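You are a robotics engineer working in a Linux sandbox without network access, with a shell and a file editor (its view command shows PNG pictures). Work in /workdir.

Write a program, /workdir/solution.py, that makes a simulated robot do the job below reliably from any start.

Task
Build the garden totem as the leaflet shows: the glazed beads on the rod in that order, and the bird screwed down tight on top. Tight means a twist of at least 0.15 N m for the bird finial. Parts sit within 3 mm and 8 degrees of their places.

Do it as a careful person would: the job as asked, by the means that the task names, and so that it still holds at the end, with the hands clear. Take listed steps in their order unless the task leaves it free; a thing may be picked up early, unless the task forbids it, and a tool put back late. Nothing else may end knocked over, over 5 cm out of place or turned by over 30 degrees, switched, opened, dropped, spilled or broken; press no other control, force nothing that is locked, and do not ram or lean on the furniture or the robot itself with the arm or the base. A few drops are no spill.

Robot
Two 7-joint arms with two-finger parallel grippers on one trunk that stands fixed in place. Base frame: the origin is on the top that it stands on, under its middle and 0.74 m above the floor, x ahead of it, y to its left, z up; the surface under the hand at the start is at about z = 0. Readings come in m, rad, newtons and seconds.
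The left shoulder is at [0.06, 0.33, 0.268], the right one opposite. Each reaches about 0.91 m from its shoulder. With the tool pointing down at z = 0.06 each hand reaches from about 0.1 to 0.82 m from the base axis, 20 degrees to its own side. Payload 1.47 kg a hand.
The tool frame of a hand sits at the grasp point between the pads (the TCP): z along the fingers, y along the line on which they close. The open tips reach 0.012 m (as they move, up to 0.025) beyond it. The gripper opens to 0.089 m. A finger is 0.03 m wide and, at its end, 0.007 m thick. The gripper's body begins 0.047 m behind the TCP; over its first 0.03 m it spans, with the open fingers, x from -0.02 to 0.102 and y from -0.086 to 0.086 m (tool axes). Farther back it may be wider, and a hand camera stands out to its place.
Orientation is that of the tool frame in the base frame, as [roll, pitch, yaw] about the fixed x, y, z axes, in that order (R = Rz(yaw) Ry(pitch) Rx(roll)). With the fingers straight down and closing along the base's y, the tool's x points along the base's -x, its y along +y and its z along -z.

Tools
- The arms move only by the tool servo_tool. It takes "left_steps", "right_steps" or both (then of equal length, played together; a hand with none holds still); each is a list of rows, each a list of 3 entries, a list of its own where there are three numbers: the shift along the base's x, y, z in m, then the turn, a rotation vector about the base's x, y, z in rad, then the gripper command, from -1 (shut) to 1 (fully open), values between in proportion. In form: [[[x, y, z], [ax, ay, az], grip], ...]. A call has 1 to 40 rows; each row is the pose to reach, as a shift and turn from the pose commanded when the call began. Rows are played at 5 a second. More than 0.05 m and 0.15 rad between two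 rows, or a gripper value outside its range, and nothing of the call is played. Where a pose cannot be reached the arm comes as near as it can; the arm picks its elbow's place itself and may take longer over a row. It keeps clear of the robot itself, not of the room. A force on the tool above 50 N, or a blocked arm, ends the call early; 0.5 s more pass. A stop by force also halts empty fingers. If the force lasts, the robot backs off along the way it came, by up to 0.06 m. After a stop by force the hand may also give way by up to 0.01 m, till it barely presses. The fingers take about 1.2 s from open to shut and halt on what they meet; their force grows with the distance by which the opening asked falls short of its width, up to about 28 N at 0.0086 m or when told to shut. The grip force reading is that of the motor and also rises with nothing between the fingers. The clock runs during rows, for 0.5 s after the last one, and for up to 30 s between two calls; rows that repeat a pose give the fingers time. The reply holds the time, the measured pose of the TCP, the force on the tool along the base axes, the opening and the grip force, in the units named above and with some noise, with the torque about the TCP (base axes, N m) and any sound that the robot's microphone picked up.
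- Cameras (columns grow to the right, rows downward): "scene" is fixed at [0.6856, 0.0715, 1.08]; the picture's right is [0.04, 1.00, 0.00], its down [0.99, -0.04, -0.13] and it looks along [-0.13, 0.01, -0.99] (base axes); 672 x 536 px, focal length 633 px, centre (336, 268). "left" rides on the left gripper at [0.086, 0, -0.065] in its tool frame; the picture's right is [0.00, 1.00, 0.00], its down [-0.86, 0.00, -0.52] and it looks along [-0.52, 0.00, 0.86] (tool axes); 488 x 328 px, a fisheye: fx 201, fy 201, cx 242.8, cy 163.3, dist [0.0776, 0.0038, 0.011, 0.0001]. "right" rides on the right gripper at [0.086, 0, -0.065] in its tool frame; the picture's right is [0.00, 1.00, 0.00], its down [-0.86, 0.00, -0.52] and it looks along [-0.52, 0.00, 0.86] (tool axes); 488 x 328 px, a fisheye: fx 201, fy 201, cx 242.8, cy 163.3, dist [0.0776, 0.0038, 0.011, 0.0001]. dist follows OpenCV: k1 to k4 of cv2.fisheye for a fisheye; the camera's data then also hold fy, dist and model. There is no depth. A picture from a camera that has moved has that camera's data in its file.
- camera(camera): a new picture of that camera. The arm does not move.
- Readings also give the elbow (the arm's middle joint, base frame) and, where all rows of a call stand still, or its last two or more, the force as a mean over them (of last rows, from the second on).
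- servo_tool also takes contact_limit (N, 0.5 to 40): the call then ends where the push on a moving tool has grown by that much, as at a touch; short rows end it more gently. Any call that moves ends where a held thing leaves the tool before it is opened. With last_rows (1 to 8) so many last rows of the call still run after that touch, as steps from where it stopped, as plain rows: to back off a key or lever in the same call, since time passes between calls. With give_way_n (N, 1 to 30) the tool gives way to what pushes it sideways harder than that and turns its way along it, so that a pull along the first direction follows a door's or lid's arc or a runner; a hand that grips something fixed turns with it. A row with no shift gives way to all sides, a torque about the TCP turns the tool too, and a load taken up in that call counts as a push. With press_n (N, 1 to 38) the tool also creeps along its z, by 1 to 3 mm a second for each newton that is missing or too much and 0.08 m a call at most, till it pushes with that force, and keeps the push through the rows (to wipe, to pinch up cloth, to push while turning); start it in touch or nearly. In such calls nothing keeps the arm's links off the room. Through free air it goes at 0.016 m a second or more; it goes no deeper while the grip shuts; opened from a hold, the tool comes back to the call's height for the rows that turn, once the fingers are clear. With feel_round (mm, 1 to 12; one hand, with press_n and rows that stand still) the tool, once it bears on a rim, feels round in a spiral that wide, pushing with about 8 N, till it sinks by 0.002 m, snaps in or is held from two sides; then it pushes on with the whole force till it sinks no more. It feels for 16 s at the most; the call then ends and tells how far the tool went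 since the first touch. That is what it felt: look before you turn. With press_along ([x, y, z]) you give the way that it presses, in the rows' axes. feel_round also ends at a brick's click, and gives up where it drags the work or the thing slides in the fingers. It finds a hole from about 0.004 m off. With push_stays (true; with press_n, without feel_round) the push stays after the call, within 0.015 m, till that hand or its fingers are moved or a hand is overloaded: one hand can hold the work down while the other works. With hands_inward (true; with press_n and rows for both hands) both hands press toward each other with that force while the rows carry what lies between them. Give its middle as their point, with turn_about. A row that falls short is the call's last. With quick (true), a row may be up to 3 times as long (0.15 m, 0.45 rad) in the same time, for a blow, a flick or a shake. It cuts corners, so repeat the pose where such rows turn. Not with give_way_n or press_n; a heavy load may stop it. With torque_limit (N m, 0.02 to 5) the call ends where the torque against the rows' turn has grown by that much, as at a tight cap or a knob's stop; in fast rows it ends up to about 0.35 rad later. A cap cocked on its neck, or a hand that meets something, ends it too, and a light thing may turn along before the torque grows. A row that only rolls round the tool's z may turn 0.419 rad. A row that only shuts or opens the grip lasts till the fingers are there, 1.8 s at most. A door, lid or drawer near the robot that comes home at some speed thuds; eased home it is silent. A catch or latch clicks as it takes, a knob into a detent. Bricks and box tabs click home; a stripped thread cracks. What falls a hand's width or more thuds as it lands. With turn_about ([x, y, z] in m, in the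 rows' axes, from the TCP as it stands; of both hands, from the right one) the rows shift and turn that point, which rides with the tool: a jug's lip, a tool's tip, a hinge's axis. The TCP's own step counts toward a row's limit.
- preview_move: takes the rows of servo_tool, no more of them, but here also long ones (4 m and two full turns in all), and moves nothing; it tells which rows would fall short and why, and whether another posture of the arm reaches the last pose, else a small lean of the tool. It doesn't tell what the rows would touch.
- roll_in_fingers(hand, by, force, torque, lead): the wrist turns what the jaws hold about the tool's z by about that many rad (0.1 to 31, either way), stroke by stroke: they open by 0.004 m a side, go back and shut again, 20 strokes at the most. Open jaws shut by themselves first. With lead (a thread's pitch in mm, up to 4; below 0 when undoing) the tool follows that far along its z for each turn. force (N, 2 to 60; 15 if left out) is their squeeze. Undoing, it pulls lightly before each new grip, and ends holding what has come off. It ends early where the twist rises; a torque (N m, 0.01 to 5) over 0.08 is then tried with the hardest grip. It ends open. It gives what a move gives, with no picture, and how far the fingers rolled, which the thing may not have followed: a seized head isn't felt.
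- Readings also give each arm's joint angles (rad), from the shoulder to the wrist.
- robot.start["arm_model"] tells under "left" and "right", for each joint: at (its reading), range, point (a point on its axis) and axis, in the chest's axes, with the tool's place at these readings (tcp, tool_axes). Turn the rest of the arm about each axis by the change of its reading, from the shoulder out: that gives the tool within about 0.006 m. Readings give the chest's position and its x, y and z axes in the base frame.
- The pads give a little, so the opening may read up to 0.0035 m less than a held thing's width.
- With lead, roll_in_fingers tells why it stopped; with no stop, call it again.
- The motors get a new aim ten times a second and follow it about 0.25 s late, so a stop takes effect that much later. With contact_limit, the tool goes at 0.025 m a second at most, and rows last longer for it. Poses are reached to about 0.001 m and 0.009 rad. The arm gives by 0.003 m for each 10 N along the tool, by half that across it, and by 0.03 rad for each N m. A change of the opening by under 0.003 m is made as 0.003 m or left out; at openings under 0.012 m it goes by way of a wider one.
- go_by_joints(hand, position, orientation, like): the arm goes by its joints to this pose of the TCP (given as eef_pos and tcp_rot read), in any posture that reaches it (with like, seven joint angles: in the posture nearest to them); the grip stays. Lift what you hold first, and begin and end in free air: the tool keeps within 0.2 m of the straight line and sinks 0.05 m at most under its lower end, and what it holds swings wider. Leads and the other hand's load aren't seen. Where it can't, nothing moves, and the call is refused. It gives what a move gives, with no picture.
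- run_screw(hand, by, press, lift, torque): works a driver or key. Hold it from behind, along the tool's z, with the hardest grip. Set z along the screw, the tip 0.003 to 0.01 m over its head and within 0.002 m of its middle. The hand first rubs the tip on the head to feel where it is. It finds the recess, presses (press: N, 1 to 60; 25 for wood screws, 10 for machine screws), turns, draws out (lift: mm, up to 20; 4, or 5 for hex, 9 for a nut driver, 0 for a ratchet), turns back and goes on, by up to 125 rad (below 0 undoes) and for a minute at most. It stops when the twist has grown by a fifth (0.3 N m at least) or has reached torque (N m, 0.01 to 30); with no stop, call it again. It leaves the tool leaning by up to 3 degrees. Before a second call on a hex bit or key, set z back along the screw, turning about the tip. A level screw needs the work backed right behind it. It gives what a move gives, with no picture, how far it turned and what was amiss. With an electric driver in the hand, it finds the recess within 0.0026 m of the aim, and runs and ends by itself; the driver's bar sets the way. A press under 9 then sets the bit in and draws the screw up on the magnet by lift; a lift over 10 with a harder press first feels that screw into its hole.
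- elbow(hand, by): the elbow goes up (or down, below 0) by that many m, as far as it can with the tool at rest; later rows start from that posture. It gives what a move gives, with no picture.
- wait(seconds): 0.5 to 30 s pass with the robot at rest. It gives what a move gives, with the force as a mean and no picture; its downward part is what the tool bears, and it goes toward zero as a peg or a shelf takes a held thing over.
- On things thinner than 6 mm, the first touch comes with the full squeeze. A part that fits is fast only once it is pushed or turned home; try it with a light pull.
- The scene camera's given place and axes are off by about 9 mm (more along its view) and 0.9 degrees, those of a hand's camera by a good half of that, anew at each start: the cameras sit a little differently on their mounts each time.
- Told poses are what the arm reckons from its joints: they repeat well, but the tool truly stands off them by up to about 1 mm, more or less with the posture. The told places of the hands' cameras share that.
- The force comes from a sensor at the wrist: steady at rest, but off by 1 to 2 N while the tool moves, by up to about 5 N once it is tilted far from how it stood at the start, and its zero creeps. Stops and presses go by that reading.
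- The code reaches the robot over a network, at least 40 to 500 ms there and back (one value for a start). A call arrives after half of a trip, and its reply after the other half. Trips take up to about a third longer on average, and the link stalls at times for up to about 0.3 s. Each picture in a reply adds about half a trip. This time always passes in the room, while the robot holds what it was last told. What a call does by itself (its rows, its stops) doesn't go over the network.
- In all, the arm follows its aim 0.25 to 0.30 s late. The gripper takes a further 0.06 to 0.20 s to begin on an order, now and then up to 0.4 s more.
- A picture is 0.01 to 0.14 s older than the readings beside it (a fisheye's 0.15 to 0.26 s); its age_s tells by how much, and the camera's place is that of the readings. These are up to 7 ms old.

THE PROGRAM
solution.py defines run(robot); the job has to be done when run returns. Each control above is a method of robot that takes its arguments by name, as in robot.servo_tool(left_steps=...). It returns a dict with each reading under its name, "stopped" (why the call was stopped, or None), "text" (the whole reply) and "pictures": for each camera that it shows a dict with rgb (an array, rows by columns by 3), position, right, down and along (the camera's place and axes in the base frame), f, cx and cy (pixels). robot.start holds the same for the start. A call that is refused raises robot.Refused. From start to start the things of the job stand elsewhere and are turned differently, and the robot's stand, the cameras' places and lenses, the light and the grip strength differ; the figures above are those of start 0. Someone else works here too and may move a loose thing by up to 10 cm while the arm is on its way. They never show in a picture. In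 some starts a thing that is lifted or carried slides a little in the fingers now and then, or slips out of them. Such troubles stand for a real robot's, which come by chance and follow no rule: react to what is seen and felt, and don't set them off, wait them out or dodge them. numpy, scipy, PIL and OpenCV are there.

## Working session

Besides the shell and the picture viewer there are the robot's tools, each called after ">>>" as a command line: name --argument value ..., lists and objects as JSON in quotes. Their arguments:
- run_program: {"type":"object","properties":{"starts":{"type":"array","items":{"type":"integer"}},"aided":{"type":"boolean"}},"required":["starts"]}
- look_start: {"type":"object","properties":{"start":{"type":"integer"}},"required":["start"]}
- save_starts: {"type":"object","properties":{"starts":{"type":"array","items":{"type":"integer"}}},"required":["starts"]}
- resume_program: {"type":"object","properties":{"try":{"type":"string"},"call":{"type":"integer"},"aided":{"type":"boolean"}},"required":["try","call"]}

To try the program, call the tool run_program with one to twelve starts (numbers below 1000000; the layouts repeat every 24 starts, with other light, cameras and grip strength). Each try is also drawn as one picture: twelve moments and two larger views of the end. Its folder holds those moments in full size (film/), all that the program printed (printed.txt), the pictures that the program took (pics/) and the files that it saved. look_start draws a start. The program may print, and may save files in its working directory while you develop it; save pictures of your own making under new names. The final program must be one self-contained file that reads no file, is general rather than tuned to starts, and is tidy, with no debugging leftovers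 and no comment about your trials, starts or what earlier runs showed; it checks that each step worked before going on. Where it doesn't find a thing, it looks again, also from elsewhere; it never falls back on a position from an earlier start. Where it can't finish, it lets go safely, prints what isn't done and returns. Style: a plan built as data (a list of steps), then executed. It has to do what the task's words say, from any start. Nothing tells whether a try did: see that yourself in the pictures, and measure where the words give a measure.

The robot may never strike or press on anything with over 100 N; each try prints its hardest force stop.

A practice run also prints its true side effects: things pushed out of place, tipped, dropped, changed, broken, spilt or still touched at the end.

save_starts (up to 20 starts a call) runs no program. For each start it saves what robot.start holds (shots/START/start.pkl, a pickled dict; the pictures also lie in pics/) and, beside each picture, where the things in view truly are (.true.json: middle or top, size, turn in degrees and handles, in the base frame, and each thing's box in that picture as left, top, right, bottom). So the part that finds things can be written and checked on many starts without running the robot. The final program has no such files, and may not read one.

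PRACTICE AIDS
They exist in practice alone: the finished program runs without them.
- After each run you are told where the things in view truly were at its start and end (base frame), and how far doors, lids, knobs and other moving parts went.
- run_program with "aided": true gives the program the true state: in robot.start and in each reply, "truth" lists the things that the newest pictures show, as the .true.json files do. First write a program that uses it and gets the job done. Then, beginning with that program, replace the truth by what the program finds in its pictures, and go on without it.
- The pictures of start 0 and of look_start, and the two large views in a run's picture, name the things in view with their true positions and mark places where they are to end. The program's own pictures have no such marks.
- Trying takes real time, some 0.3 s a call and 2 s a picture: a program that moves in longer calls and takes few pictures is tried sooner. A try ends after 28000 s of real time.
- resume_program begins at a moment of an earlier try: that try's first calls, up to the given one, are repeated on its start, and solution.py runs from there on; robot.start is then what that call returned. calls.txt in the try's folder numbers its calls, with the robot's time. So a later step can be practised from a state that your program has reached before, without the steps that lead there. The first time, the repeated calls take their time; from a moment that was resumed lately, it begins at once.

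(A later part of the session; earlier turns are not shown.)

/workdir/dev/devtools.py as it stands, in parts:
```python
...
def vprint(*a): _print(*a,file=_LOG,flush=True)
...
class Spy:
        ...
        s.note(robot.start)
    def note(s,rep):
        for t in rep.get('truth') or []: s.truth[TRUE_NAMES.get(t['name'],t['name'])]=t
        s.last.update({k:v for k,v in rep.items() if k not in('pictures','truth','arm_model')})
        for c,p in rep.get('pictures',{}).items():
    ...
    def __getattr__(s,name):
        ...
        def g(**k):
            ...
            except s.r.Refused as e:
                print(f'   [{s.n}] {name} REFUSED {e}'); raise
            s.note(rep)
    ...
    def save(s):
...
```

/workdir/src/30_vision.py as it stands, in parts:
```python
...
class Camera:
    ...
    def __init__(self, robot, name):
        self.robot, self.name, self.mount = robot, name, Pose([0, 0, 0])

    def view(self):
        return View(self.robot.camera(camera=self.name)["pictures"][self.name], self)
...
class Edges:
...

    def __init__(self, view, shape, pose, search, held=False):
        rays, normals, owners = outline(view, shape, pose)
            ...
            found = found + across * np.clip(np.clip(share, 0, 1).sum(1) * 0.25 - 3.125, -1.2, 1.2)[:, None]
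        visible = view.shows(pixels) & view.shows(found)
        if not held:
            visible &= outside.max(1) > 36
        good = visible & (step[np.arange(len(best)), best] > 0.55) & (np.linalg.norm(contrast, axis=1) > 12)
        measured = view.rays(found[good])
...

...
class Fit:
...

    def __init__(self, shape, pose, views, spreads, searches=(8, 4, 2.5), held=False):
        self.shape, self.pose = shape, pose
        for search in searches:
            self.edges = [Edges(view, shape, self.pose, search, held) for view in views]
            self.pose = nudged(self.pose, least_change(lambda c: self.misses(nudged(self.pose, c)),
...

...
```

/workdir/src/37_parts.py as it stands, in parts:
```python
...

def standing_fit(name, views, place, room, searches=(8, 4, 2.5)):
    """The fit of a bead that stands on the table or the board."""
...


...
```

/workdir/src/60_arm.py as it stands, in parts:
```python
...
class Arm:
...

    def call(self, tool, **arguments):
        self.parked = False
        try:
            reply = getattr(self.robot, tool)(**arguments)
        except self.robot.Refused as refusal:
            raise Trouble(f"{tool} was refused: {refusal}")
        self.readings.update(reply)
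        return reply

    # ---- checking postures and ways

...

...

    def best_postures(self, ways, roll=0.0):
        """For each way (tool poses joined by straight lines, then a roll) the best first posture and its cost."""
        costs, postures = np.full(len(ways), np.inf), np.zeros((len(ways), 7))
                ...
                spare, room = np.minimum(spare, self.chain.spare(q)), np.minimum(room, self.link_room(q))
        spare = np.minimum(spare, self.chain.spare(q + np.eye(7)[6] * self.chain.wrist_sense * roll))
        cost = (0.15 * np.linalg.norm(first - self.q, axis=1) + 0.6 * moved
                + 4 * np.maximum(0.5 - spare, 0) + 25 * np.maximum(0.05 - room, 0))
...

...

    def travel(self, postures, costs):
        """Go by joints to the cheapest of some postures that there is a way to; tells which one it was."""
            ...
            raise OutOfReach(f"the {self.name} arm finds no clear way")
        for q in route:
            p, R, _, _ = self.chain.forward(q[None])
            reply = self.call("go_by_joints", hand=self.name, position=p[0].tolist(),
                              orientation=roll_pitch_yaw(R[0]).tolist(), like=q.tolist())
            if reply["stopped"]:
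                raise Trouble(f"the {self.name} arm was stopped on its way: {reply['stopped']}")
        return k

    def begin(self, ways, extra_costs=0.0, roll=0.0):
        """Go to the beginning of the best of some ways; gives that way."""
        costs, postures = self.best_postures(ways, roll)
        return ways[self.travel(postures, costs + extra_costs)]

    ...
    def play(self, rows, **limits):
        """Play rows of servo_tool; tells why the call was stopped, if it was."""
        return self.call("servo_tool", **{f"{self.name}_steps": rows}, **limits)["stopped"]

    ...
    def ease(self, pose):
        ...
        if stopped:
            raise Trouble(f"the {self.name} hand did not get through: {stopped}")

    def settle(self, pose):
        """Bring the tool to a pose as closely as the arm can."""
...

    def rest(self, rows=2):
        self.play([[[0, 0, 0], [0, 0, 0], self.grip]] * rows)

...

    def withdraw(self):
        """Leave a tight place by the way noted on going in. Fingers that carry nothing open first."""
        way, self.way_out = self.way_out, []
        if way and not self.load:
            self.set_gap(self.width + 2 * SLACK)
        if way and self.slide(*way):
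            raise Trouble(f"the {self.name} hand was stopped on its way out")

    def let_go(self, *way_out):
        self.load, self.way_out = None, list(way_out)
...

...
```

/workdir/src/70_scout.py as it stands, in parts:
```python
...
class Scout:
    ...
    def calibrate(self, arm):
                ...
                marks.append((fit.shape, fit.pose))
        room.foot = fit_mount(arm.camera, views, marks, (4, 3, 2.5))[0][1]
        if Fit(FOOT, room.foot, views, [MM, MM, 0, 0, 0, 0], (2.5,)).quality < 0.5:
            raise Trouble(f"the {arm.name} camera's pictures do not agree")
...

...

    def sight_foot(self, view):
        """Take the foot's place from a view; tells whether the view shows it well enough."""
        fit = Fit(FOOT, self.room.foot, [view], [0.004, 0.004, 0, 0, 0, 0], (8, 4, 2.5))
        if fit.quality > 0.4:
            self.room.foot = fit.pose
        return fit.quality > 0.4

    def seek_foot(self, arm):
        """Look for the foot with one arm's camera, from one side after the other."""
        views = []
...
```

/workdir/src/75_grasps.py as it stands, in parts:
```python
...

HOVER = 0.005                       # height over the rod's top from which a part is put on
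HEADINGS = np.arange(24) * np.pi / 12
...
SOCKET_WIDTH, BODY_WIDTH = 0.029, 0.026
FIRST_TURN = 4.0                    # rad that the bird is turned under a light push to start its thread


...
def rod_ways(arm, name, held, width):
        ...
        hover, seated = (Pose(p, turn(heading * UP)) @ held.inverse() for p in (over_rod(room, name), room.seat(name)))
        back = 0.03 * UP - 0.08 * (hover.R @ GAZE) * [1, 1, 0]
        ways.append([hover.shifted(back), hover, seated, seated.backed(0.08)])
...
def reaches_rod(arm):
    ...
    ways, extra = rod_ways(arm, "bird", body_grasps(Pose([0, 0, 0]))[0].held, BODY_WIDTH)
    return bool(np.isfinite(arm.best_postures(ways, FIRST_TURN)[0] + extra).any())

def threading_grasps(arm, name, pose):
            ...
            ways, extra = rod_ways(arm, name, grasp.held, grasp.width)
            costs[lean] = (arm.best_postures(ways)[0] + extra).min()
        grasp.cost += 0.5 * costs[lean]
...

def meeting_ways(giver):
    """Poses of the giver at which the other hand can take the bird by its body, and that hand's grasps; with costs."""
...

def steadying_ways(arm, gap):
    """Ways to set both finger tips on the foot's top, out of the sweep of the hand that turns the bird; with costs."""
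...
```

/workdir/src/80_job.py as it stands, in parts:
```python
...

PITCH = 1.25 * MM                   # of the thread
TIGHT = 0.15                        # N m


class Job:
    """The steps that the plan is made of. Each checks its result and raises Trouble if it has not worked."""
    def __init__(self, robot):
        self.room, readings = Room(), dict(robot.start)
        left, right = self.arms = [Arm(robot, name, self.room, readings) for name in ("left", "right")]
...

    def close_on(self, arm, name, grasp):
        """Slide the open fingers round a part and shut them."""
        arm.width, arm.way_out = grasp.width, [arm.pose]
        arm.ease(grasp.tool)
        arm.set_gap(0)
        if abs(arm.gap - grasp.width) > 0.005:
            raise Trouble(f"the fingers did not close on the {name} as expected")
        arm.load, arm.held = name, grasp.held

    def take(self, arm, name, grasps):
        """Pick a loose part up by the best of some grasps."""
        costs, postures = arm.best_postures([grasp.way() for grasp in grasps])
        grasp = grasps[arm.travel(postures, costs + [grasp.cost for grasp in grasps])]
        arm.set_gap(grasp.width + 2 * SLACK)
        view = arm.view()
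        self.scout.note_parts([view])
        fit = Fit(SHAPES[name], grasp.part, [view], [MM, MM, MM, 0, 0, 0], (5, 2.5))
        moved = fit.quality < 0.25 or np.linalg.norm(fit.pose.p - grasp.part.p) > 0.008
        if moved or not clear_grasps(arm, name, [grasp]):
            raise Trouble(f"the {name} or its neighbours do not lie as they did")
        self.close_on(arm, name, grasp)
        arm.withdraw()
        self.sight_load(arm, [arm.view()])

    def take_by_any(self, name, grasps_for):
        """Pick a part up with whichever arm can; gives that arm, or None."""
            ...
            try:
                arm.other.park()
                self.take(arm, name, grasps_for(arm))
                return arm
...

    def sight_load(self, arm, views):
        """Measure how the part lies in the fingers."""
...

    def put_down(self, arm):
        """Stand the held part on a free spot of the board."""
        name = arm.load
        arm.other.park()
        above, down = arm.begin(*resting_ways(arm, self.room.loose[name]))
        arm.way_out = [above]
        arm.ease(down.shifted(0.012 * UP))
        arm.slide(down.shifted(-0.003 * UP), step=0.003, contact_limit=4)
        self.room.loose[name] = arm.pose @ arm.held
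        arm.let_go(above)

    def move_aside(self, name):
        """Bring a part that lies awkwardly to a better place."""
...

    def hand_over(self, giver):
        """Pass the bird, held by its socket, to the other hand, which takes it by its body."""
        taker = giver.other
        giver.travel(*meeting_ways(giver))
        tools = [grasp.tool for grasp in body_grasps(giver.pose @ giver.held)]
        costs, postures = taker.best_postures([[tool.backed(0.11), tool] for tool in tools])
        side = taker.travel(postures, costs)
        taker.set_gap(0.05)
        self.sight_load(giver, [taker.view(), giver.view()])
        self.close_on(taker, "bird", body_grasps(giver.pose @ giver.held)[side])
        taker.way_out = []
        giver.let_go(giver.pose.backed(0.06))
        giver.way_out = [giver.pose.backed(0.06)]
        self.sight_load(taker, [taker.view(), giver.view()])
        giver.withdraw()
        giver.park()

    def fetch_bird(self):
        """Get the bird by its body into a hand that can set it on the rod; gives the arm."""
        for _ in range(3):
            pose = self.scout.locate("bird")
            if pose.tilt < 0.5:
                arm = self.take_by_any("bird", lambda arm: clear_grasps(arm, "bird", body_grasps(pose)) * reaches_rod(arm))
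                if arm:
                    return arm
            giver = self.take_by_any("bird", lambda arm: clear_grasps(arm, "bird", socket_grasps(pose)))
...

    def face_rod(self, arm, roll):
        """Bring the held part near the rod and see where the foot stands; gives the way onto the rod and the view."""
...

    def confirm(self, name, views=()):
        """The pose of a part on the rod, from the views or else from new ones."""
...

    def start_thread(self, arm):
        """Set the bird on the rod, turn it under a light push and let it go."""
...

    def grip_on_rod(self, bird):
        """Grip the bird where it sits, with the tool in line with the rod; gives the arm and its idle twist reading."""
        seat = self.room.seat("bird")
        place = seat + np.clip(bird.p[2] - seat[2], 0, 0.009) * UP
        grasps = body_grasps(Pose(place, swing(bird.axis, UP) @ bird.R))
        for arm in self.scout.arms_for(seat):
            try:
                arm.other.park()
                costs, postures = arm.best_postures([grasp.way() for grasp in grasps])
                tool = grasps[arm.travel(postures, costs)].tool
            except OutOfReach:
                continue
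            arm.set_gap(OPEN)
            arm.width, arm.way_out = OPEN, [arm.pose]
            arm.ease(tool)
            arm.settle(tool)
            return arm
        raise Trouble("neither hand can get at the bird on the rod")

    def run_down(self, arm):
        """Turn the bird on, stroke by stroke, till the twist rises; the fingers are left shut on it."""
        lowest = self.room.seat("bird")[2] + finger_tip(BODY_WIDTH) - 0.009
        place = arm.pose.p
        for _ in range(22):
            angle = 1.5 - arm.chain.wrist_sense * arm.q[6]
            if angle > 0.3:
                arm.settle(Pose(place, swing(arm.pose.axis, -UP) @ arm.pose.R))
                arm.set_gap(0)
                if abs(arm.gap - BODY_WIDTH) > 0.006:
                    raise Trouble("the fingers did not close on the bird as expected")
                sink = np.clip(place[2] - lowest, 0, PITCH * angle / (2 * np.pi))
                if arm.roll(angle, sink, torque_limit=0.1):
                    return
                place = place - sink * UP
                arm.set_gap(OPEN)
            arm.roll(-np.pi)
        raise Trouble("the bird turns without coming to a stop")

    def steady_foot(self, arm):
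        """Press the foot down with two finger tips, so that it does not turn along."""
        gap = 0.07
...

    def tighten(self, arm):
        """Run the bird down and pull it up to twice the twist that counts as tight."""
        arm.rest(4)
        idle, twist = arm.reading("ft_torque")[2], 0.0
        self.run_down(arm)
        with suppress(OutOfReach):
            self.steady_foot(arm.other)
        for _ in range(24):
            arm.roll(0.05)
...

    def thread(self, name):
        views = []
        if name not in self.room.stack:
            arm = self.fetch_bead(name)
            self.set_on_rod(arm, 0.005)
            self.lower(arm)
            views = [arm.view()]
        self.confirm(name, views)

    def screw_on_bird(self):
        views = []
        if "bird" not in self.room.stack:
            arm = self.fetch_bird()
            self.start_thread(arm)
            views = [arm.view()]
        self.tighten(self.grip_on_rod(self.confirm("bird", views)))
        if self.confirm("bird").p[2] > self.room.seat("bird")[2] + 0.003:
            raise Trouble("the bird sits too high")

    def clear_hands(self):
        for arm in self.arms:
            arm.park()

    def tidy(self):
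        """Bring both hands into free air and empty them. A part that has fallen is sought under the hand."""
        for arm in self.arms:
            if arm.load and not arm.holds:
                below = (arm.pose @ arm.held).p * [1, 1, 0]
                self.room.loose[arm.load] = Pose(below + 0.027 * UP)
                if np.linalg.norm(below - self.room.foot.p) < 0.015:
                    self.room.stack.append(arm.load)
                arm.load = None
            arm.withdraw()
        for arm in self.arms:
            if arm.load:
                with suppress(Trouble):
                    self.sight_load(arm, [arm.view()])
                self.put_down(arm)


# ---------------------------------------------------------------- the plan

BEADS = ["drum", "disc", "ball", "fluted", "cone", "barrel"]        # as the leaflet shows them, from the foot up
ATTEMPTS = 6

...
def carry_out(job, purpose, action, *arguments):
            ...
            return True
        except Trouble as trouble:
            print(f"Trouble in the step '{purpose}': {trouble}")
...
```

View /workdir/view/log.png

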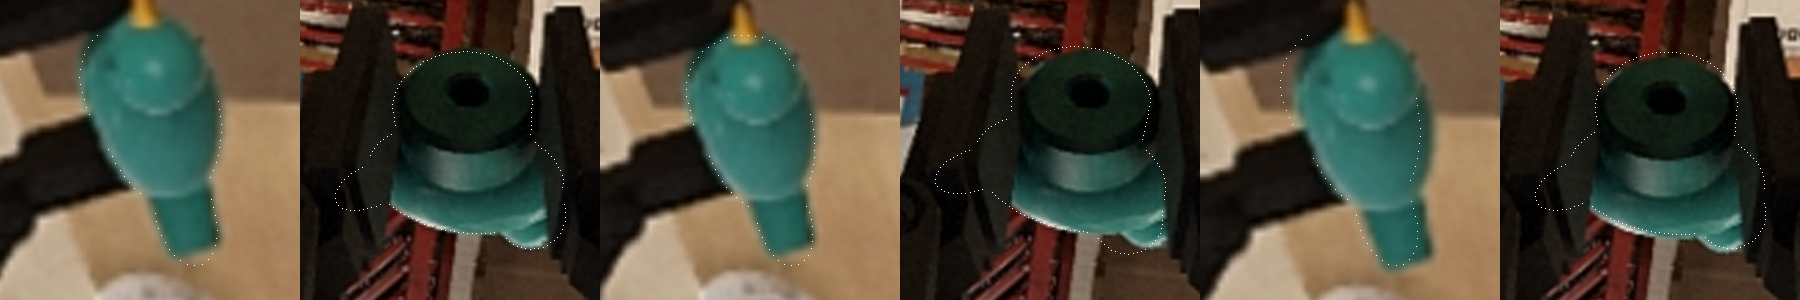

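```bash
cd /workdir && python3 - <<'E'
import re
def sub(path, old, new, count=1):
    s=open(path).read(); assert s.count(old)>=1,(path,old[:60]); open(path,'w').write(s.replace(old,new,count) if count else s.replace(old,new))
def between(path,a,b,new):
    s=open(path).read(); i=s.index(a); j=s.index(b,i) if b else len(s); open(path,'w').write(s[:i]+new+s[j:])
V='src/30_vision.py'
sub(V,'def __init__(self, view, shape, pose, search, held=False):','def __init__(self, view, shape, pose, search):')
sub(V,'''        visible = view.shows(pixels) & view.shows(found)
        if not held:
            visible &= outside.max(1) > 36
''','''        visible = view.shows(pixels) & view.shows(found) & (outside.max(1) > 36)
''')
sub(V,'searches=(8, 4, 2.5), held=False):','searches=(8, 4, 2.5)):')
sub(V,'Edges(view, shape, self.pose, search, held)','Edges(view, shape, self.pose, search)')
sub(V,'''        self.robot, self.name, self.mount = robot, name, Pose([0, 0, 0])
''','''        self.robot, self.name, self.mount = robot, name, Pose([0, 0, 0])
        self.foot = None        # where the foot stands by this camera's pictures
''')
A='src/60_arm.py'
between(A,'    def call(self, tool','    # ---- checking postures','''    def call(self, tool, **arguments):
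        """Work one of the robot's controls; tells why the call was stopped, if it was."""
        self.parked = False
        reply = getattr(self.robot, tool)(**arguments)
        self.readings.update(reply)
        return reply["stopped"]

''')
sub(A,'''        for q in route:
            p, R, _, _ = self.chain.forward(q[None])
            reply = self.call("go_by_joints", hand=self.name, position=p[0].tolist(),
                              orientation=roll_pitch_yaw(R[0]).tolist(), like=q.tolist())
            if reply["stopped"]:
                raise Trouble(f"the {self.name} arm was stopped on its way: {reply['stopped']}")
        return k
''','''        for q in route:
            self.go(q)
        return k
''')
sub(A,'''    def travel(self, postures, costs):''','''    def go(self, q, halvings=2):
        """Go by joints to a posture. A move that the robot refuses is made in halves, at last as a straight line."""
        p, R, _, _ = self.chain.forward(q[None])
        try:
            stopped = self.call("go_by_joints", hand=self.name, position=p[0].tolist(),
                                orientation=roll_pitch_yaw(R[0]).tolist(), like=q.tolist())
        except self.robot.Refused:
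            if halvings:
                self.go((self.q + q) / 2, halvings - 1)
                return self.go(q, halvings - 1)
            stopped = self.slide(Pose(p[0], R[0]))
        if stopped:
            raise Trouble(f"the {self.name} arm was {stopped}")

    def travel(self, postures, costs):''')
sub(A,'''        """Play rows of servo_tool; tells why the call was stopped, if it was."""
        return self.call("servo_tool", **{f"{self.name}_steps": rows}, **limits)["stopped"]''','''        return self.call("servo_tool", **{f"{self.name}_steps": rows}, **limits)''')
sub(A,'''raise Trouble(f"the {self.name} hand did not get through: {stopped}")''','''raise Trouble(f"the {self.name} hand was {stopped}")''')
between(A,'    def settle(self, pose):','    def rest(','''    def settle(self, *poses):
        """Move through poses, and once more to the last if the tool has missed it by more than its usual play."""
        self.slide(*poses)
        if np.linalg.norm(poses[-1].p - self.pose.p) > 0.9 * MM:
            self.slide(poses[-1])

    def side_push(self, idle):
        """The level part of the force on the tool, beyond the reading `idle`; nothing if it is too faint to tell."""
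        push = (self.reading("contact_force") - idle) * [1, 1, 0]
        return push * (np.linalg.norm(push) > 0.45)

    def feel_down(self, level, idle, step, limit):
        """Give way to the push from the side, then go down to a level or till the force has grown by the limit."""
        push = self.side_push(idle)
        aside = self.pose.shifted(unit(push) * min(0.5 + 0.4 * np.linalg.norm(push), 2) * MM)
        return self.slide(aside, aside.shifted((level - aside.p[2]) * UP), step=step, contact_limit=limit)

''')
between(A,'    def withdraw(self):','    def let_go(','''    def withdraw(self):
        """Leave a tight place by the way noted on going in. Fingers that carry nothing open first."""
        way, self.way_out = self.way_out, []
        if way and not self.load:
            self.set_gap(self.width + 2 * SLACK)
        if way and all(self.slide(*way, contact_limit=15) for _ in range(3)):
            raise Trouble(f"the {self.name} hand was stopped on its way out")

''')
S='src/70_scout.py'
sub(S,'''        arm.other.park()
        lean = slant''','''        arm.other.park()
        lean = slant''')
sub(S,'''        room.foot = fit_mount(arm.camera, views, marks, (4, 3, 2.5))[0][1]
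''','''        room.foot = arm.camera.foot = fit_mount(arm.camera, views, marks, (4, 3, 2.5))[0][1]
''')
between(S,'    def sight_foot(self, view):','    def seek_foot(','''    def sight_foot(self, view):
        """Bring the foot's place up to date by a view; tells whether the view shows it well enough."""
        fit, camera = Fit(FOOT, self.room.foot, [view], [0.004, 0.004, 0, 0, 0, 0], (8, 4, 2.5)), view.camera
        if fit.quality > 0.4:
            moved = np.linalg.norm(fit.pose.p - camera.foot.p) > 0.003
            self.room.foot = camera.foot = camera.foot.toward(fit.pose, 1.0 if moved else 0.4)
        return fit.quality > 0.4

''')
G='src/75_grasps.py'
sub(G,'HOVER = 0.005                       # height','HOVER = 0.012                       # height')
sub(G,'''FIRST_TURN = 4.0                    # rad that the bird is turned under a light push to start its thread
''','')
sub(G,'arm.best_postures(ways, FIRST_TURN)','arm.best_postures(ways)')
sub(G,'back = 0.03 * UP - 0.08','back = 0.025 * UP - 0.08')
between(G,'def meeting_ways(giver):','def steadying_ways(','''def taking_ways(bird):
    """Ways to take the bird from the other hand: two poses to look at it from, then the grasp."""
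    return [[(grasp.tool @ flat_pose(0, 0, roll)).backed(0.11), grasp.tool.backed(0.11), grasp.tool]
            for grasp in body_grasps(bird) for roll in (-1.1, 1.1)]


def way_room(arm, ways):
    """Least distance of the hand from the things of the room at the poses of each way."""
    return np.min([arm.hand_room(*tool_arrays(poses), [0.05], "bird") for poses in zip(*ways)], axis=(0, 1))


def meeting_postures(giver):
    """Postures of the giver in which the other hand can take the bird by its body; with costs."""
    taker, room, random = giver.other, giver.room, giver.random
    gives, takes = [], []
    while len(gives) < 500:
        place = room.board.outward(random.uniform([-0.3, -0.1, 0.13], [0.3, 0.1, 0.26]))
        toward = place - giver.chain.shoulder
        heading = np.arctan2(toward[1], toward[0]) + random.uniform(-1.5, 1.5)
        give = Pose(place, leaning(heading, random.uniform(0.3, 1.5)) @ turn(random.uniform(-0.5, 0.5) * UP))
        if room.totem_gap(place[None])[0] > 0.09:
            takes.append(taking_ways(give @ giver.held)[len(gives) % 4])
            gives.append([give, give.backed(0.12)])
    give_costs, postures = giver.best_postures(gives)
    near = np.minimum.reduce([giver.free_room(postures), way_room(giver, gives), way_room(taker, takes)])
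    costs = give_costs + taker.best_postures(takes)[0] + [8 * way[0].p[2] for way in gives]
    return postures, np.where(near > TRAVEL_ROOM, costs, np.inf)


''')
sub(A,'''    def best_postures(self, ways, roll=0.0):
        """For each way (tool poses joined by straight lines, then a roll) the best first posture and its cost."""''','''    def best_postures(self, ways):
        """For each way (tool poses joined by straight lines) the best first posture and its cost."""''')
sub(A,'''        spare = np.minimum(spare, self.chain.spare(q + np.eye(7)[6] * self.chain.wrist_sense * roll))
''','')
sub(A,'def begin(self, ways, extra_costs=0.0, roll=0.0):','def begin(self, ways, extra_costs=0.0):')
sub(A,'self.best_postures(ways, roll)','self.best_postures(ways)')
J='src/80_job.py'
sub(J,'''TIGHT = 0.15                        # N m
''','''TIGHT = 0.15                        # N m
# Where the rod is tried for the hole, one place after the other: along the fingers and across them.
TRIALS = np.array([(0, 0), (3, 0), (-3, 0), (0, 2.5), (0, -2.5), (6, 0), (-6, 0)]) * MM
''')
between(J,'    def close_on(','    def take_by_any(','''    def close_on(self, arm, name, grasp):
        """Slide the open fingers round a part and shut them."""
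        arm.width, arm.way_out = grasp.width, [arm.pose]
        arm.ease(grasp.tool)
        arm.set_gap(0)
        if abs(arm.gap - grasp.width) > 0.005:
            raise Trouble(f"the fingers did not close on the {name} as expected")
        arm.load, arm.held = name, grasp.held.shifted((grasp.tool.p - arm.pose.p) @ arm.pose.R * [1, 0, 1])

    def take(self, arm, name, grasps):
        """Pick a loose part up by the best of some grasps."""
        costs, postures = arm.best_postures([grasp.way() for grasp in grasps])
        grasp = grasps[arm.travel(postures, costs + [grasp.cost for grasp in grasps])]
        arm.set_gap(grasp.width + 2 * SLACK)
        view = arm.view()
        self.scout.note_parts([view])
        fit = Fit(SHAPES[name], grasp.part, [view], [MM, MM, MM, 0, 0, 0], (5, 2.5))
        moved = fit.quality < 0.25 or np.linalg.norm(fit.pose.p - grasp.part.p) > 0.008
        if moved or not clear_grasps(arm, name, [grasp]):
            raise Trouble(f"the {name} or its neighbours do not lie as they did")
        self.close_on(arm, name, grasp)
        arm.withdraw()
        arm.check_hold()

''')
between(J,'    def sight_load(','    def move_aside(','''    def put_down(self, arm):
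        """Stand the held part on a free spot of the board."""
        name = arm.load
        arm.other.park()
        above, down = arm.begin(*resting_ways(arm, self.room.loose[name]))
        arm.way_out = [above]
        arm.ease(down.shifted(0.03 * UP))
        arm.slide(down.shifted(-0.006 * UP), step=0.002, contact_limit=3)
        self.room.loose[name] = arm.pose @ arm.held
        arm.let_go(above)

''')
between(J,'    def hand_over(','    def fetch_bird(','''    def hand_over(self, giver):
        """Pass the bird, held by its socket, to the other hand, which takes it by its body."""
        taker = giver.other
        giver.travel(*meeting_postures(giver))
        ways = taking_ways(giver.pose @ giver.held)
        _, facing, tool = taker.begin(ways, np.where(way_room(taker, ways) > 0.5 * TRAVEL_ROOM, 0, np.inf))
        taker.set_gap(0.05)
        views = [taker.view()]
        taker.slide(facing)
        views.append(taker.view())
        giver.check_hold()
        guesses = [giver.pose @ Pose([0, 0, 0], turn([0, pivot, 0])) @ giver.held for pivot in (0, -0.35, 0.35)]
        fit = max((Fit(SHAPES["bird"], guess, views, [0.005] * 3 + [0.15] * 3, (14, 8, 4, 2.5)) for guess in guesses),
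                  key=lambda fit: fit.quality)
        if fit.worst < 0.45:
            raise Trouble("the bird is not to be made out in the fingers")
        grasp = max(body_grasps(fit.pose), key=lambda grasp: grasp.tool.R[:, 0] @ tool.R[:, 0])
        taker.slide(grasp.tool.backed(0.08))
        self.close_on(taker, "bird", grasp)
        taker.way_out = []
        giver.let_go(giver.pose.backed(0.12))
        taker.check_hold()
        giver.park()

''')
between(J,'    def face_rod(','    def confirm(','''    def face_rod(self, arm):
        """Bring the held part near the rod and see where the foot stands; gives the way onto the rod."""
        for _ in range(3):
            before = self.room.foot.p
            way = arm.begin(*rod_ways(arm, arm.load, arm.held, arm.width))
            if not self.scout.sight_foot(arm.view()):
                self.scout.seek_foot(arm)
            elif np.linalg.norm(self.room.foot.p - before) < 0.01:
                return way
        raise Trouble("the foot does not stay where it was seen")

    def set_on_rod(self, arm, depth):
        """Get the rod at least `depth` deep into the held part's hole; gives the force reading in free air.

        A touch beside the hole tells the level of the rod's top. Where the rod then meets the hole's rim, it pushes
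        the part toward the middle, and the hand follows.
        """
        name, way = arm.load, self.face_rod(arm)
        hover = Pose(over_rod(self.room, name), way[1].R @ arm.held.R) @ arm.held.inverse()
        across = hover.R[:, 1]
        arm.way_out = [hover, way[0]]
        arm.ease(hover.shifted(0.008 * across))
        idle = arm.reading("contact_force")
        touched = arm.feel_down(hover.p[2] - HOVER - 0.008, idle, MM, 3)
        arm.check_hold()
        if not touched:
            raise Trouble(f"the {name} does not meet the rod")
        top = arm.pose.p[2]
        arm.held = arm.held.shifted((hover.p[2] - HOVER - top) * UP @ hover.R)
        for along, aside in TRIALS:
            start = hover.shifted(along * np.cross(UP, across) + aside * across + (top + 0.003 - hover.p[2]) * UP)
            arm.settle(arm.pose.shifted((start.p[2] - arm.pose.p[2]) * UP), start)
            for _ in range(5):
                arm.feel_down(top - depth - 0.003, idle, MM, 3)
                arm.check_hold()
                if arm.pose.p[2] < top - depth:
                    return idle
                if not arm.side_push(idle).any():
                    break
        raise Trouble(f"the {name} does not go onto the rod")

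    def lower(self, arm, idle):
        """Slide the held bead down the rod to its seat and let it go."""
        name, stops = arm.load, 0
        seated = self.room.seat(name)[2] - (arm.pose.R @ arm.held.p)[2]
        while arm.holds and arm.pose.p[2] > seated + 0.002:
            stops += bool(arm.feel_down(max(arm.pose.p[2] - 0.02, seated - MM), idle, 0.005, 6))
            if stops > 6:
                raise Trouble(f"the {name} sticks on the rod")
        self.room.stack.append(name)
        arm.let_go(arm.pose.backed(0.08))

''')
between(J,'    def start_thread(','    def steady_foot(','''    def grip_on_rod(self, bird):
        """Bring a hand's open fingers round the bird where it sits, in line with the rod; gives the arm."""
        seat = self.room.seat("bird")
        place = seat + np.clip(bird.p[2] - seat[2], 0, THREAD) * UP
        grasps = body_grasps(Pose(place, swing(bird.axis, UP) @ bird.R))
        for arm in self.scout.arms_for(seat):
            with suppress(OutOfReach):
                arm.other.park()
                above, tool = arm.begin([grasp.way() for grasp in grasps])
                arm.set_gap(OPEN)
                arm.width, arm.way_out = OPEN, [above]
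                arm.ease(tool)
                return arm
        raise Trouble("neither hand can get at the bird on the rod")

    def run_down(self, arm):
        """Turn the bird on, stroke by stroke, till the twist rises; the fingers are left shut on it.

        The hand sinks with the thread. The bird draws it toward the rod's axis, and the next grip is taken there.
        """
        lowest = self.room.seat("bird")[2] - body_grasps(Pose([0, 0, 0]))[0].held.p[2] * -1
        place = arm.pose.p
        place[2] = np.clip(place[2], lowest, lowest + THREAD)
        for _ in range(22):
            arm.set_gap(OPEN)
            wrist = arm.chain.wrist_sense * arm.q[6]
            back = np.pi * np.floor((wrist + 2.6) / np.pi)
            arm.roll(-back)
            arm.settle(Pose(place, swing(arm.pose.axis, -UP) @ arm.pose.R))
            arm.set_gap(0)
            if abs(arm.gap - BODY_WIDTH) > 0.006:
                raise Trouble("the fingers did not close on the bird as expected")
            gripped, angle = arm.pose.p, min(np.pi, 1.6 - wrist + back)
            sink = min(place[2] - lowest, PITCH * angle / (2 * np.pi))
            if arm.roll(angle, sink + 0.5 * MM, torque_limit=0.1):
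                return
            place = np.r_[(gripped + arm.pose.p)[:2] / 2, place[2] - sink]
        raise Trouble("the bird turns without coming to a stop")

''')
sub(J,'''lowest = self.room.seat("bird")[2] - body_grasps(Pose([0, 0, 0]))[0].held.p[2] * -1''','''lowest = body_grasps(Pose(self.room.seat("bird")))[0].tool.p[2]''')
sub(J,'''PITCH = 1.25 * MM                   # of the thread
''','''PITCH, THREAD = 1.25 * MM, 8.5 * MM         # the thread's pitch and length
''')
between(J,'    def tighten(','        for _ in range(24):','''    def tighten(self, arm):
        """Run the bird down and pull it up to twice the twist that counts as tight."""
        with suppress(OutOfReach):
            self.steady_foot(arm.other)
        arm.set_gap(OPEN)
        idle, twist = arm.reading("ft_torque")[2], 0.0
        self.run_down(arm)
''')
between(J,'    def thread(self, name):','    def clear_hands(','''    def thread(self, name):
        views = []
        if name not in self.room.stack:
            arm = self.fetch_bead(name)
            self.lower(arm, self.set_on_rod(arm, 0.005))
            views = [arm.view()]
        self.confirm(name, views)

    def screw_on_bird(self):
        if "bird" in self.room.stack:
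            arm = self.grip_on_rod(self.confirm("bird"))
        else:
            arm = self.fetch_bird()
            idle = self.set_on_rod(arm, 0.0033)
            arm.feel_down(arm.pose.p[2] - 0.002, idle, MM, 3)
            self.room.stack.append("bird")
            arm.load, arm.width, arm.way_out = None, OPEN, [arm.pose.backed(0.075)]
        self.tighten(arm)
        if self.confirm("bird").p[2] > self.room.seat("bird")[2] + 0.003:
            raise Trouble("the bird sits too high")

''')
between(J,'    def tidy(self):','\n\n# ---------------------------------------------------------------- the plan','''    def tidy(self):
        """Bring both hands into free air and empty them. A part that has fallen is sought under the hand."""
        for arm in self.arms:
            if arm.load:
                arm.rest(6)
            if arm.load and not arm.holds:
                below = (arm.pose @ arm.held).p * [1, 1, 0]
                self.room.loose[arm.load] = Pose(below + 0.027 * UP)
                if np.linalg.norm(below - self.room.foot.p) < 0.015:
                    self.room.stack.append(arm.load)
                arm.load = None
            arm.withdraw()
        for arm in self.arms:
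            if arm.load:
                self.put_down(arm)
''')
sub(J,'ATTEMPTS = 6','ATTEMPTS = 10')
sub(J,'        except Trouble as trouble:','        except (Trouble, job.robot.Refused) as trouble:')
sub(J,'        self.room, readings = Room(), dict(robot.start)','        self.robot, self.room, readings = robot, Room(), dict(robot.start)')
sub(A,'''    def call(self, tool''','''    def check_hold(self):
        if not self.holds:
            raise Trouble(f"the {self.load} has slipped out of the fingers")

    def call(self, tool''')
E
cat > dev/tail_job.py <<'E'
_run=run
def wrap(cls,name,after,tag=None):
    f=getattr(cls,name)
    def g(s,*a,**k):
        spy=s.robot
        if tag: old=spy.tag; spy.tag=tag(*a); vprint('>>',spy.tag,'t=%.0f'%spy.last['t'],'call',spy.n)
        pre=after(s,spy,a,None,True) if after else None
        try: r=f(s,*a,**k)
        finally:
            if tag: spy.tag=old
        if after: after(s,spy,a,r,False)
        return r
    setattr(cls,name,g)
def mm(v): return (np.asarray(v)*1e3).round(1)
def terr(spy,n,p): return mm(p-spy.truth[n]['centre']) if n in spy.truth else None
_fits=[]
_Fit=Fit
class Fit(_Fit):
    def __init__(s,*a,**k): _Fit.__init__(s,*a,**k); _fits.append(s); del _fits[:-3]
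def a_foot(s,spy,a,r,pre):
    if not pre: vprint('## foot',r,a[0].camera.name,'q %.2f'%_fits[-1].quality,'err',terr(spy,'foot',_fits[-1].pose.p+.12*UP),'kept',terr(spy,'foot',s.room.foot.p+.12*UP))
wrap(Scout,'sight_foot',a_foot)
def a_loc(s,spy,a,r,pre):
    if not pre: vprint('## locate',a[0],r.p,'err',terr(spy,a[0],r.p),'tilt %.0f'%np.degrees(r.tilt),spy.truth.get(a[0],{}).get('tilt'))
wrap(Scout,'locate',a_loc,lambda n:'locate '+n)
def a_rod(s,spy,a,r,pre):
    if not pre: vprint('## on_rod',a[0],len(a[1]),r and ('q %.2f'%r.quality,mm(r.pose.p-s.room.seat(a[0])),'true',terr(spy,a[0],s.room.seat(a[0]))))
wrap(Scout,'on_rod',a_rod)
def a_close(s,spy,a,r,pre):
    arm,n,g=a
    if pre: vprint('## grasp',n,arm.name,np.round(g.family,2) if not isinstance(g.family,tuple) or not isinstance(g.family[0],str) else g.family,'cost %.1f'%g.cost,'prefit q %.2f'%max(f.quality for f in _fits[-(3 if spy.tag.startswith('hand') else 1):]),terr(spy,n,g.part.p))
    else: vprint('## gap',n,mm(arm.gap-g.width),'miss',mm(arm.pose.p-g.tool.p))
wrap(Job,'close_on',a_close)
def a_survey(s,spy,a,r,pre):
    if not pre: vprint('## survey foot',[terr(spy,'foot',x.camera.foot.p+.12*UP) for x in s.arms])
wrap(Job,'survey',a_survey,lambda:'cal')
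def a_set(s,spy,a,r,pre):
    if pre: s._n=spy.n
    else: vprint('## entered',a[0].load,'calls',spy.n-s._n,'off',mm((a[0].pose@a[0].held).p-s.room.foot.p)[:2])
wrap(Job,'set_on_rod',a_set)
for n in('take','put_down','hand_over','set_on_rod','lower','tighten','steady_foot','grip_on_rod','run_down'):
    wrap(Job,n,None,lambda *a,n=n:n+' '+str(getattr(a[0],'load',None) or (a[1] if len(a)>1 else '')))
wrap(Job,'confirm',None,lambda n,*a:'confirm '+n)
_call=Arm.call
def call(s,tool,**k):
    r=_call(s,tool,**k); spy=s.robot
    if s.load and s.load in spy.truth and spy.fresh:
        P=s.pose@s.held; e=mm((spy.truth[s.load]['centre']-P.p)@s.pose.R); t=(spy.truth[s.load].get('tilt') or 0)-np.degrees(P.tilt)
        if np.linalg.norm(np.r_[e,t/2]-getattr(s,'_e',0))>2.2: vprint('## slid',s.load,spy.tag,'call',spy.n,e,'tilt %.0f'%t); s._e=np.r_[e,t/2]
    if not s.load: s._e=0
    return r
Arm.call=call
def run(robot):
    spy=Spy(robot)
    try: _run(spy)
    finally:
        print('t',spy.last['t'],'calls',spy.n,'pics',len(spy.log),'cpu %.0f'%time.process_time()); spy.save()
E
python3 - <<'E'
p='/workdir/dev/devtools.py'; s=open(p).read()
s=s.replace("    def note(s,rep):\n","    def note(s,rep):\n        s.fresh=bool(rep.get('truth'))\n")
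s=s.replace("print(f'   [{s.n}] {name} REFUSED {e}'); raise","vprint(f'## [{s.n}] {name} REFUSED {e}',k.get('like') and np.round(k['like'],2)); s.n-=1; raise")
open(p,'w').write(s)
E
cat dev/t_job.py; sed -n '/def run_down/,/def survey/p' src/80_job.py
```

```text
# planner test: the whole job on the kinematic fake, vision replaced by the truth
exec(open('/workdir/dev/lib.py').read()); exec(open('/workdir/dev/fake.py').read())
class V:
    def __init__(s,a): s.pose=a.pose@Pose(EYE)
    def __bool__(s): return True
Arm.view=lambda a:V(a)
def true_pose(n,t,room,sign=1):
    p=np.array(t['centre']); tilt=np.radians(t['tilt']); Z=turn([0,0,np.radians(t['yaw'])])
    if t['tilt']>60: return Pose(p,Z@turn([sign*tilt,0,0]))
    l=room.board.inward(p); k=np.argmax(np.abs(l[:2])-BOARD[:2]); out=room.board.R[:,k]*np.sign(l[k])
    return Pose(p,turn(unit(np.cross(UP,out))*tilt))
class FF:
    def __init__(s,shape,pose,*a,**k): s.pose=pose; s.quality=1
Fit=FF
Scout.note_parts=lambda s,v:None
Scout.sight_foot=lambda s,v:True
def locate(s,n):
    vs=[]
    for k in range(2):
        v=s.look_by_any(s.room.loose[n].p,.19,.85,vs)
        if v is None: raise Trouble('no look')
        vs.append(v)
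    return s.room.loose[n]
Scout.locate=locate
Scout.on_rod=lambda s,n,v:FF(0,Pose(s.room.seat(n),turn([0,0,rng.uniform(0,6)])))
def survey(s):
    for a in s.arms:
        if a.pose.p[2]<.3: a.shift((.3-a.pose.p[2])*UP)
    for a in sorted(s.arms,key=lambda a:np.linalg.norm(a.pose.p-s.room.foot.p)): a.park()
    s.room.leaflet_doubt=.01
Job.survey=survey
out=[]
_close=Job.close_on
def close_on(s,arm,name,g):
    ground,others=arm.hand_room(g.tool.p[None],g.tool.R[None],[g.width,g.width+2*SLACK],name)
    f=g.family; out.append('%s:%s%s c%.1f g%.0f o%.0f'%(name[:4],arm.name[0],('%d'%round(np.degrees(f[1])) if name!='bird' and not isinstance(f[0],str) else str(f)[:22] if isinstance(f,tuple) and isinstance(f[0],str) else ''),g.cost,ground[0]*1e3,min(others[0]*1e3,99)))
    _close(s,arm,name,g)
Job.close_on=close_on
_set=Arm.set_gap
def set_gap(a,g):
    _set(a,g)
    if g==0: a.robot.rd[a.name+'_finger_gap']=a.readings[a.name+'_finger_gap']=a.robot.hold[a.name]=a.width if a.width<OPEN else BODY_WIDTH
    else: a.robot.hold.pop(a.name,None)
Arm.set_gap=set_gap
_st=Fake.servo_tool
def st(s,**k):
    r=_st(s,**k); h='left' if 'left_steps' in k else 'right'
    if h in s.hold: r[h+'_finger_gap']=s.rd[h+'_finger_gap']=s.hold[h]
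    if 'torque_limit' in k or (k.get('contact_limit')==4): r['stopped']='x'
    return r
Fake.servo_tool=st
def roll(a,angle,sink=0,**k):
    q=a.q; q[6]+=a.chain.wrist_sense*angle; a.robot.setq(a.name,q); a.readings.update(a.robot.rd); a.robot.rd[a.name+'_ft_torque']=[0,0,1]; return bool(k)
Arm.roll=roll
_pd=Job.put_down
def pd(s,a): n=a.load; _pd(s,a); P=s.room.loose[n]; P.p[2]+=.003; out.append('DOWN tilt%d'%np.degrees(P.tilt))
Job.put_down=pd
_sf=Job.steady_foot
def sf(s,a):
    try: _sf(s,a)
    except OutOfReach: out.append('NOSTEADY'); raise
Job.steady_foot=sf
ATTEMPTS=2
def one(s,sign=1,mess=None,only=None):
    global rng
    rng=np.random.default_rng(s); S,T=shot(s); r=Fake(S); r.hold={}; job=Job(r); room=job.room; room.__dict__.update(true_room(T).__dict__)
    for n in room.loose: room.loose[n]=true_pose(n,T[n],room,sign)
    if mess: mess(room)
    out.clear(); t=time.time()
    for k,step in enumerate(build_plan(job)):
        if only and 0<k<7 and step[2] not in only: room.stack.append(step[2]); del room.loose[step[2]]; continue
        if only and k==7 and 'bird' not in only: break
        if not carry_out(job,*step): out.append('FAILED '+step[0]); break
    print(s,sign,' | '.join(out),'legs',r.legs,'t %.0f'%(time.time()-t),flush=True)
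if __name__=='__main__':
    for s in eval(sys.argv[1]): one(s,int(sys.argv[2]) if len(sys.argv)>2 else 1)
    def run_down(self, arm):
        """Turn the bird on, stroke by stroke, till the twist rises; the fingers are left shut on it.

        The hand sinks with the thread. The bird draws it toward the rod's axis, and the next grip is taken there.
        """
        lowest = body_grasps(Pose(self.room.seat("bird")))[0].tool.p[2]
        place = arm.pose.p
        place[2] = np.clip(place[2], lowest, lowest + THREAD)
        for _ in range(22):
            arm.set_gap(OPEN)
            wrist = arm.chain.wrist_sense * arm.q[6]
            back = np.pi * np.floor((wrist + 2.6) / np.pi)
            arm.roll(-back)
            arm.settle(Pose(place, swing(arm.pose.axis, -UP) @ arm.pose.R))
            arm.set_gap(0)
            if abs(arm.gap - BODY_WIDTH) > 0.006:
                raise Trouble("the fingers did not close on the bird as expected")
            gripped, angle = arm.pose.p, min(np.pi, 1.6 - wrist + back)
            sink = min(place[2] - lowest, PITCH * angle / (2 * np.pi))
            if arm.roll(angle, sink + 0.5 * MM, torque_limit=0.1):
                return
            place = np.r_[(gripped + arm.pose.p)[:2] / 2, place[2] - sink]
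        raise Trouble("the bird turns without coming to a stop")

    def steady_foot(self, arm):
        """Press the foot down with two finger tips, so that it does not turn along."""
        gap = 0.07
        ways, postures, costs = steadying_ways(arm, gap)
        away, over = ways[arm.travel(postures, costs)]
        arm.set_gap(gap)
        arm.width, arm.way_out = gap - 2 * SLACK, [over, away]
        arm.ease(over)
        if not arm.shift(-0.025 * UP, step=0.002, contact_limit=4):
            raise Trouble("the fingers did not come to rest on the foot")
        arm.play([[[0, 0, 0], [0, 0, 0], arm.grip]] * 8, press_n=15, press_along=[0, 0, -1], push_stays=True)

    def tighten(self, arm):
        """Run the bird down and pull it up to twice the twist that counts as tight."""
        with suppress(OutOfReach):
            self.steady_foot(arm.other)
        arm.set_gap(OPEN)
        idle, twist = arm.reading("ft_torque")[2], 0.0
        self.run_down(arm)
        for _ in range(24):
            arm.roll(0.05)
            twist = max(twist, arm.reading("ft_torque")[2] - idle)
            if twist > 2 * TIGHT:
                break
        arm.withdraw()
        arm.other.withdraw()
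        if twist < 1.2 * TIGHT:
            raise Trouble(f"the bird takes a twist of only {twist:.2f} N m")

    # ---- the steps

    def survey(self):
```

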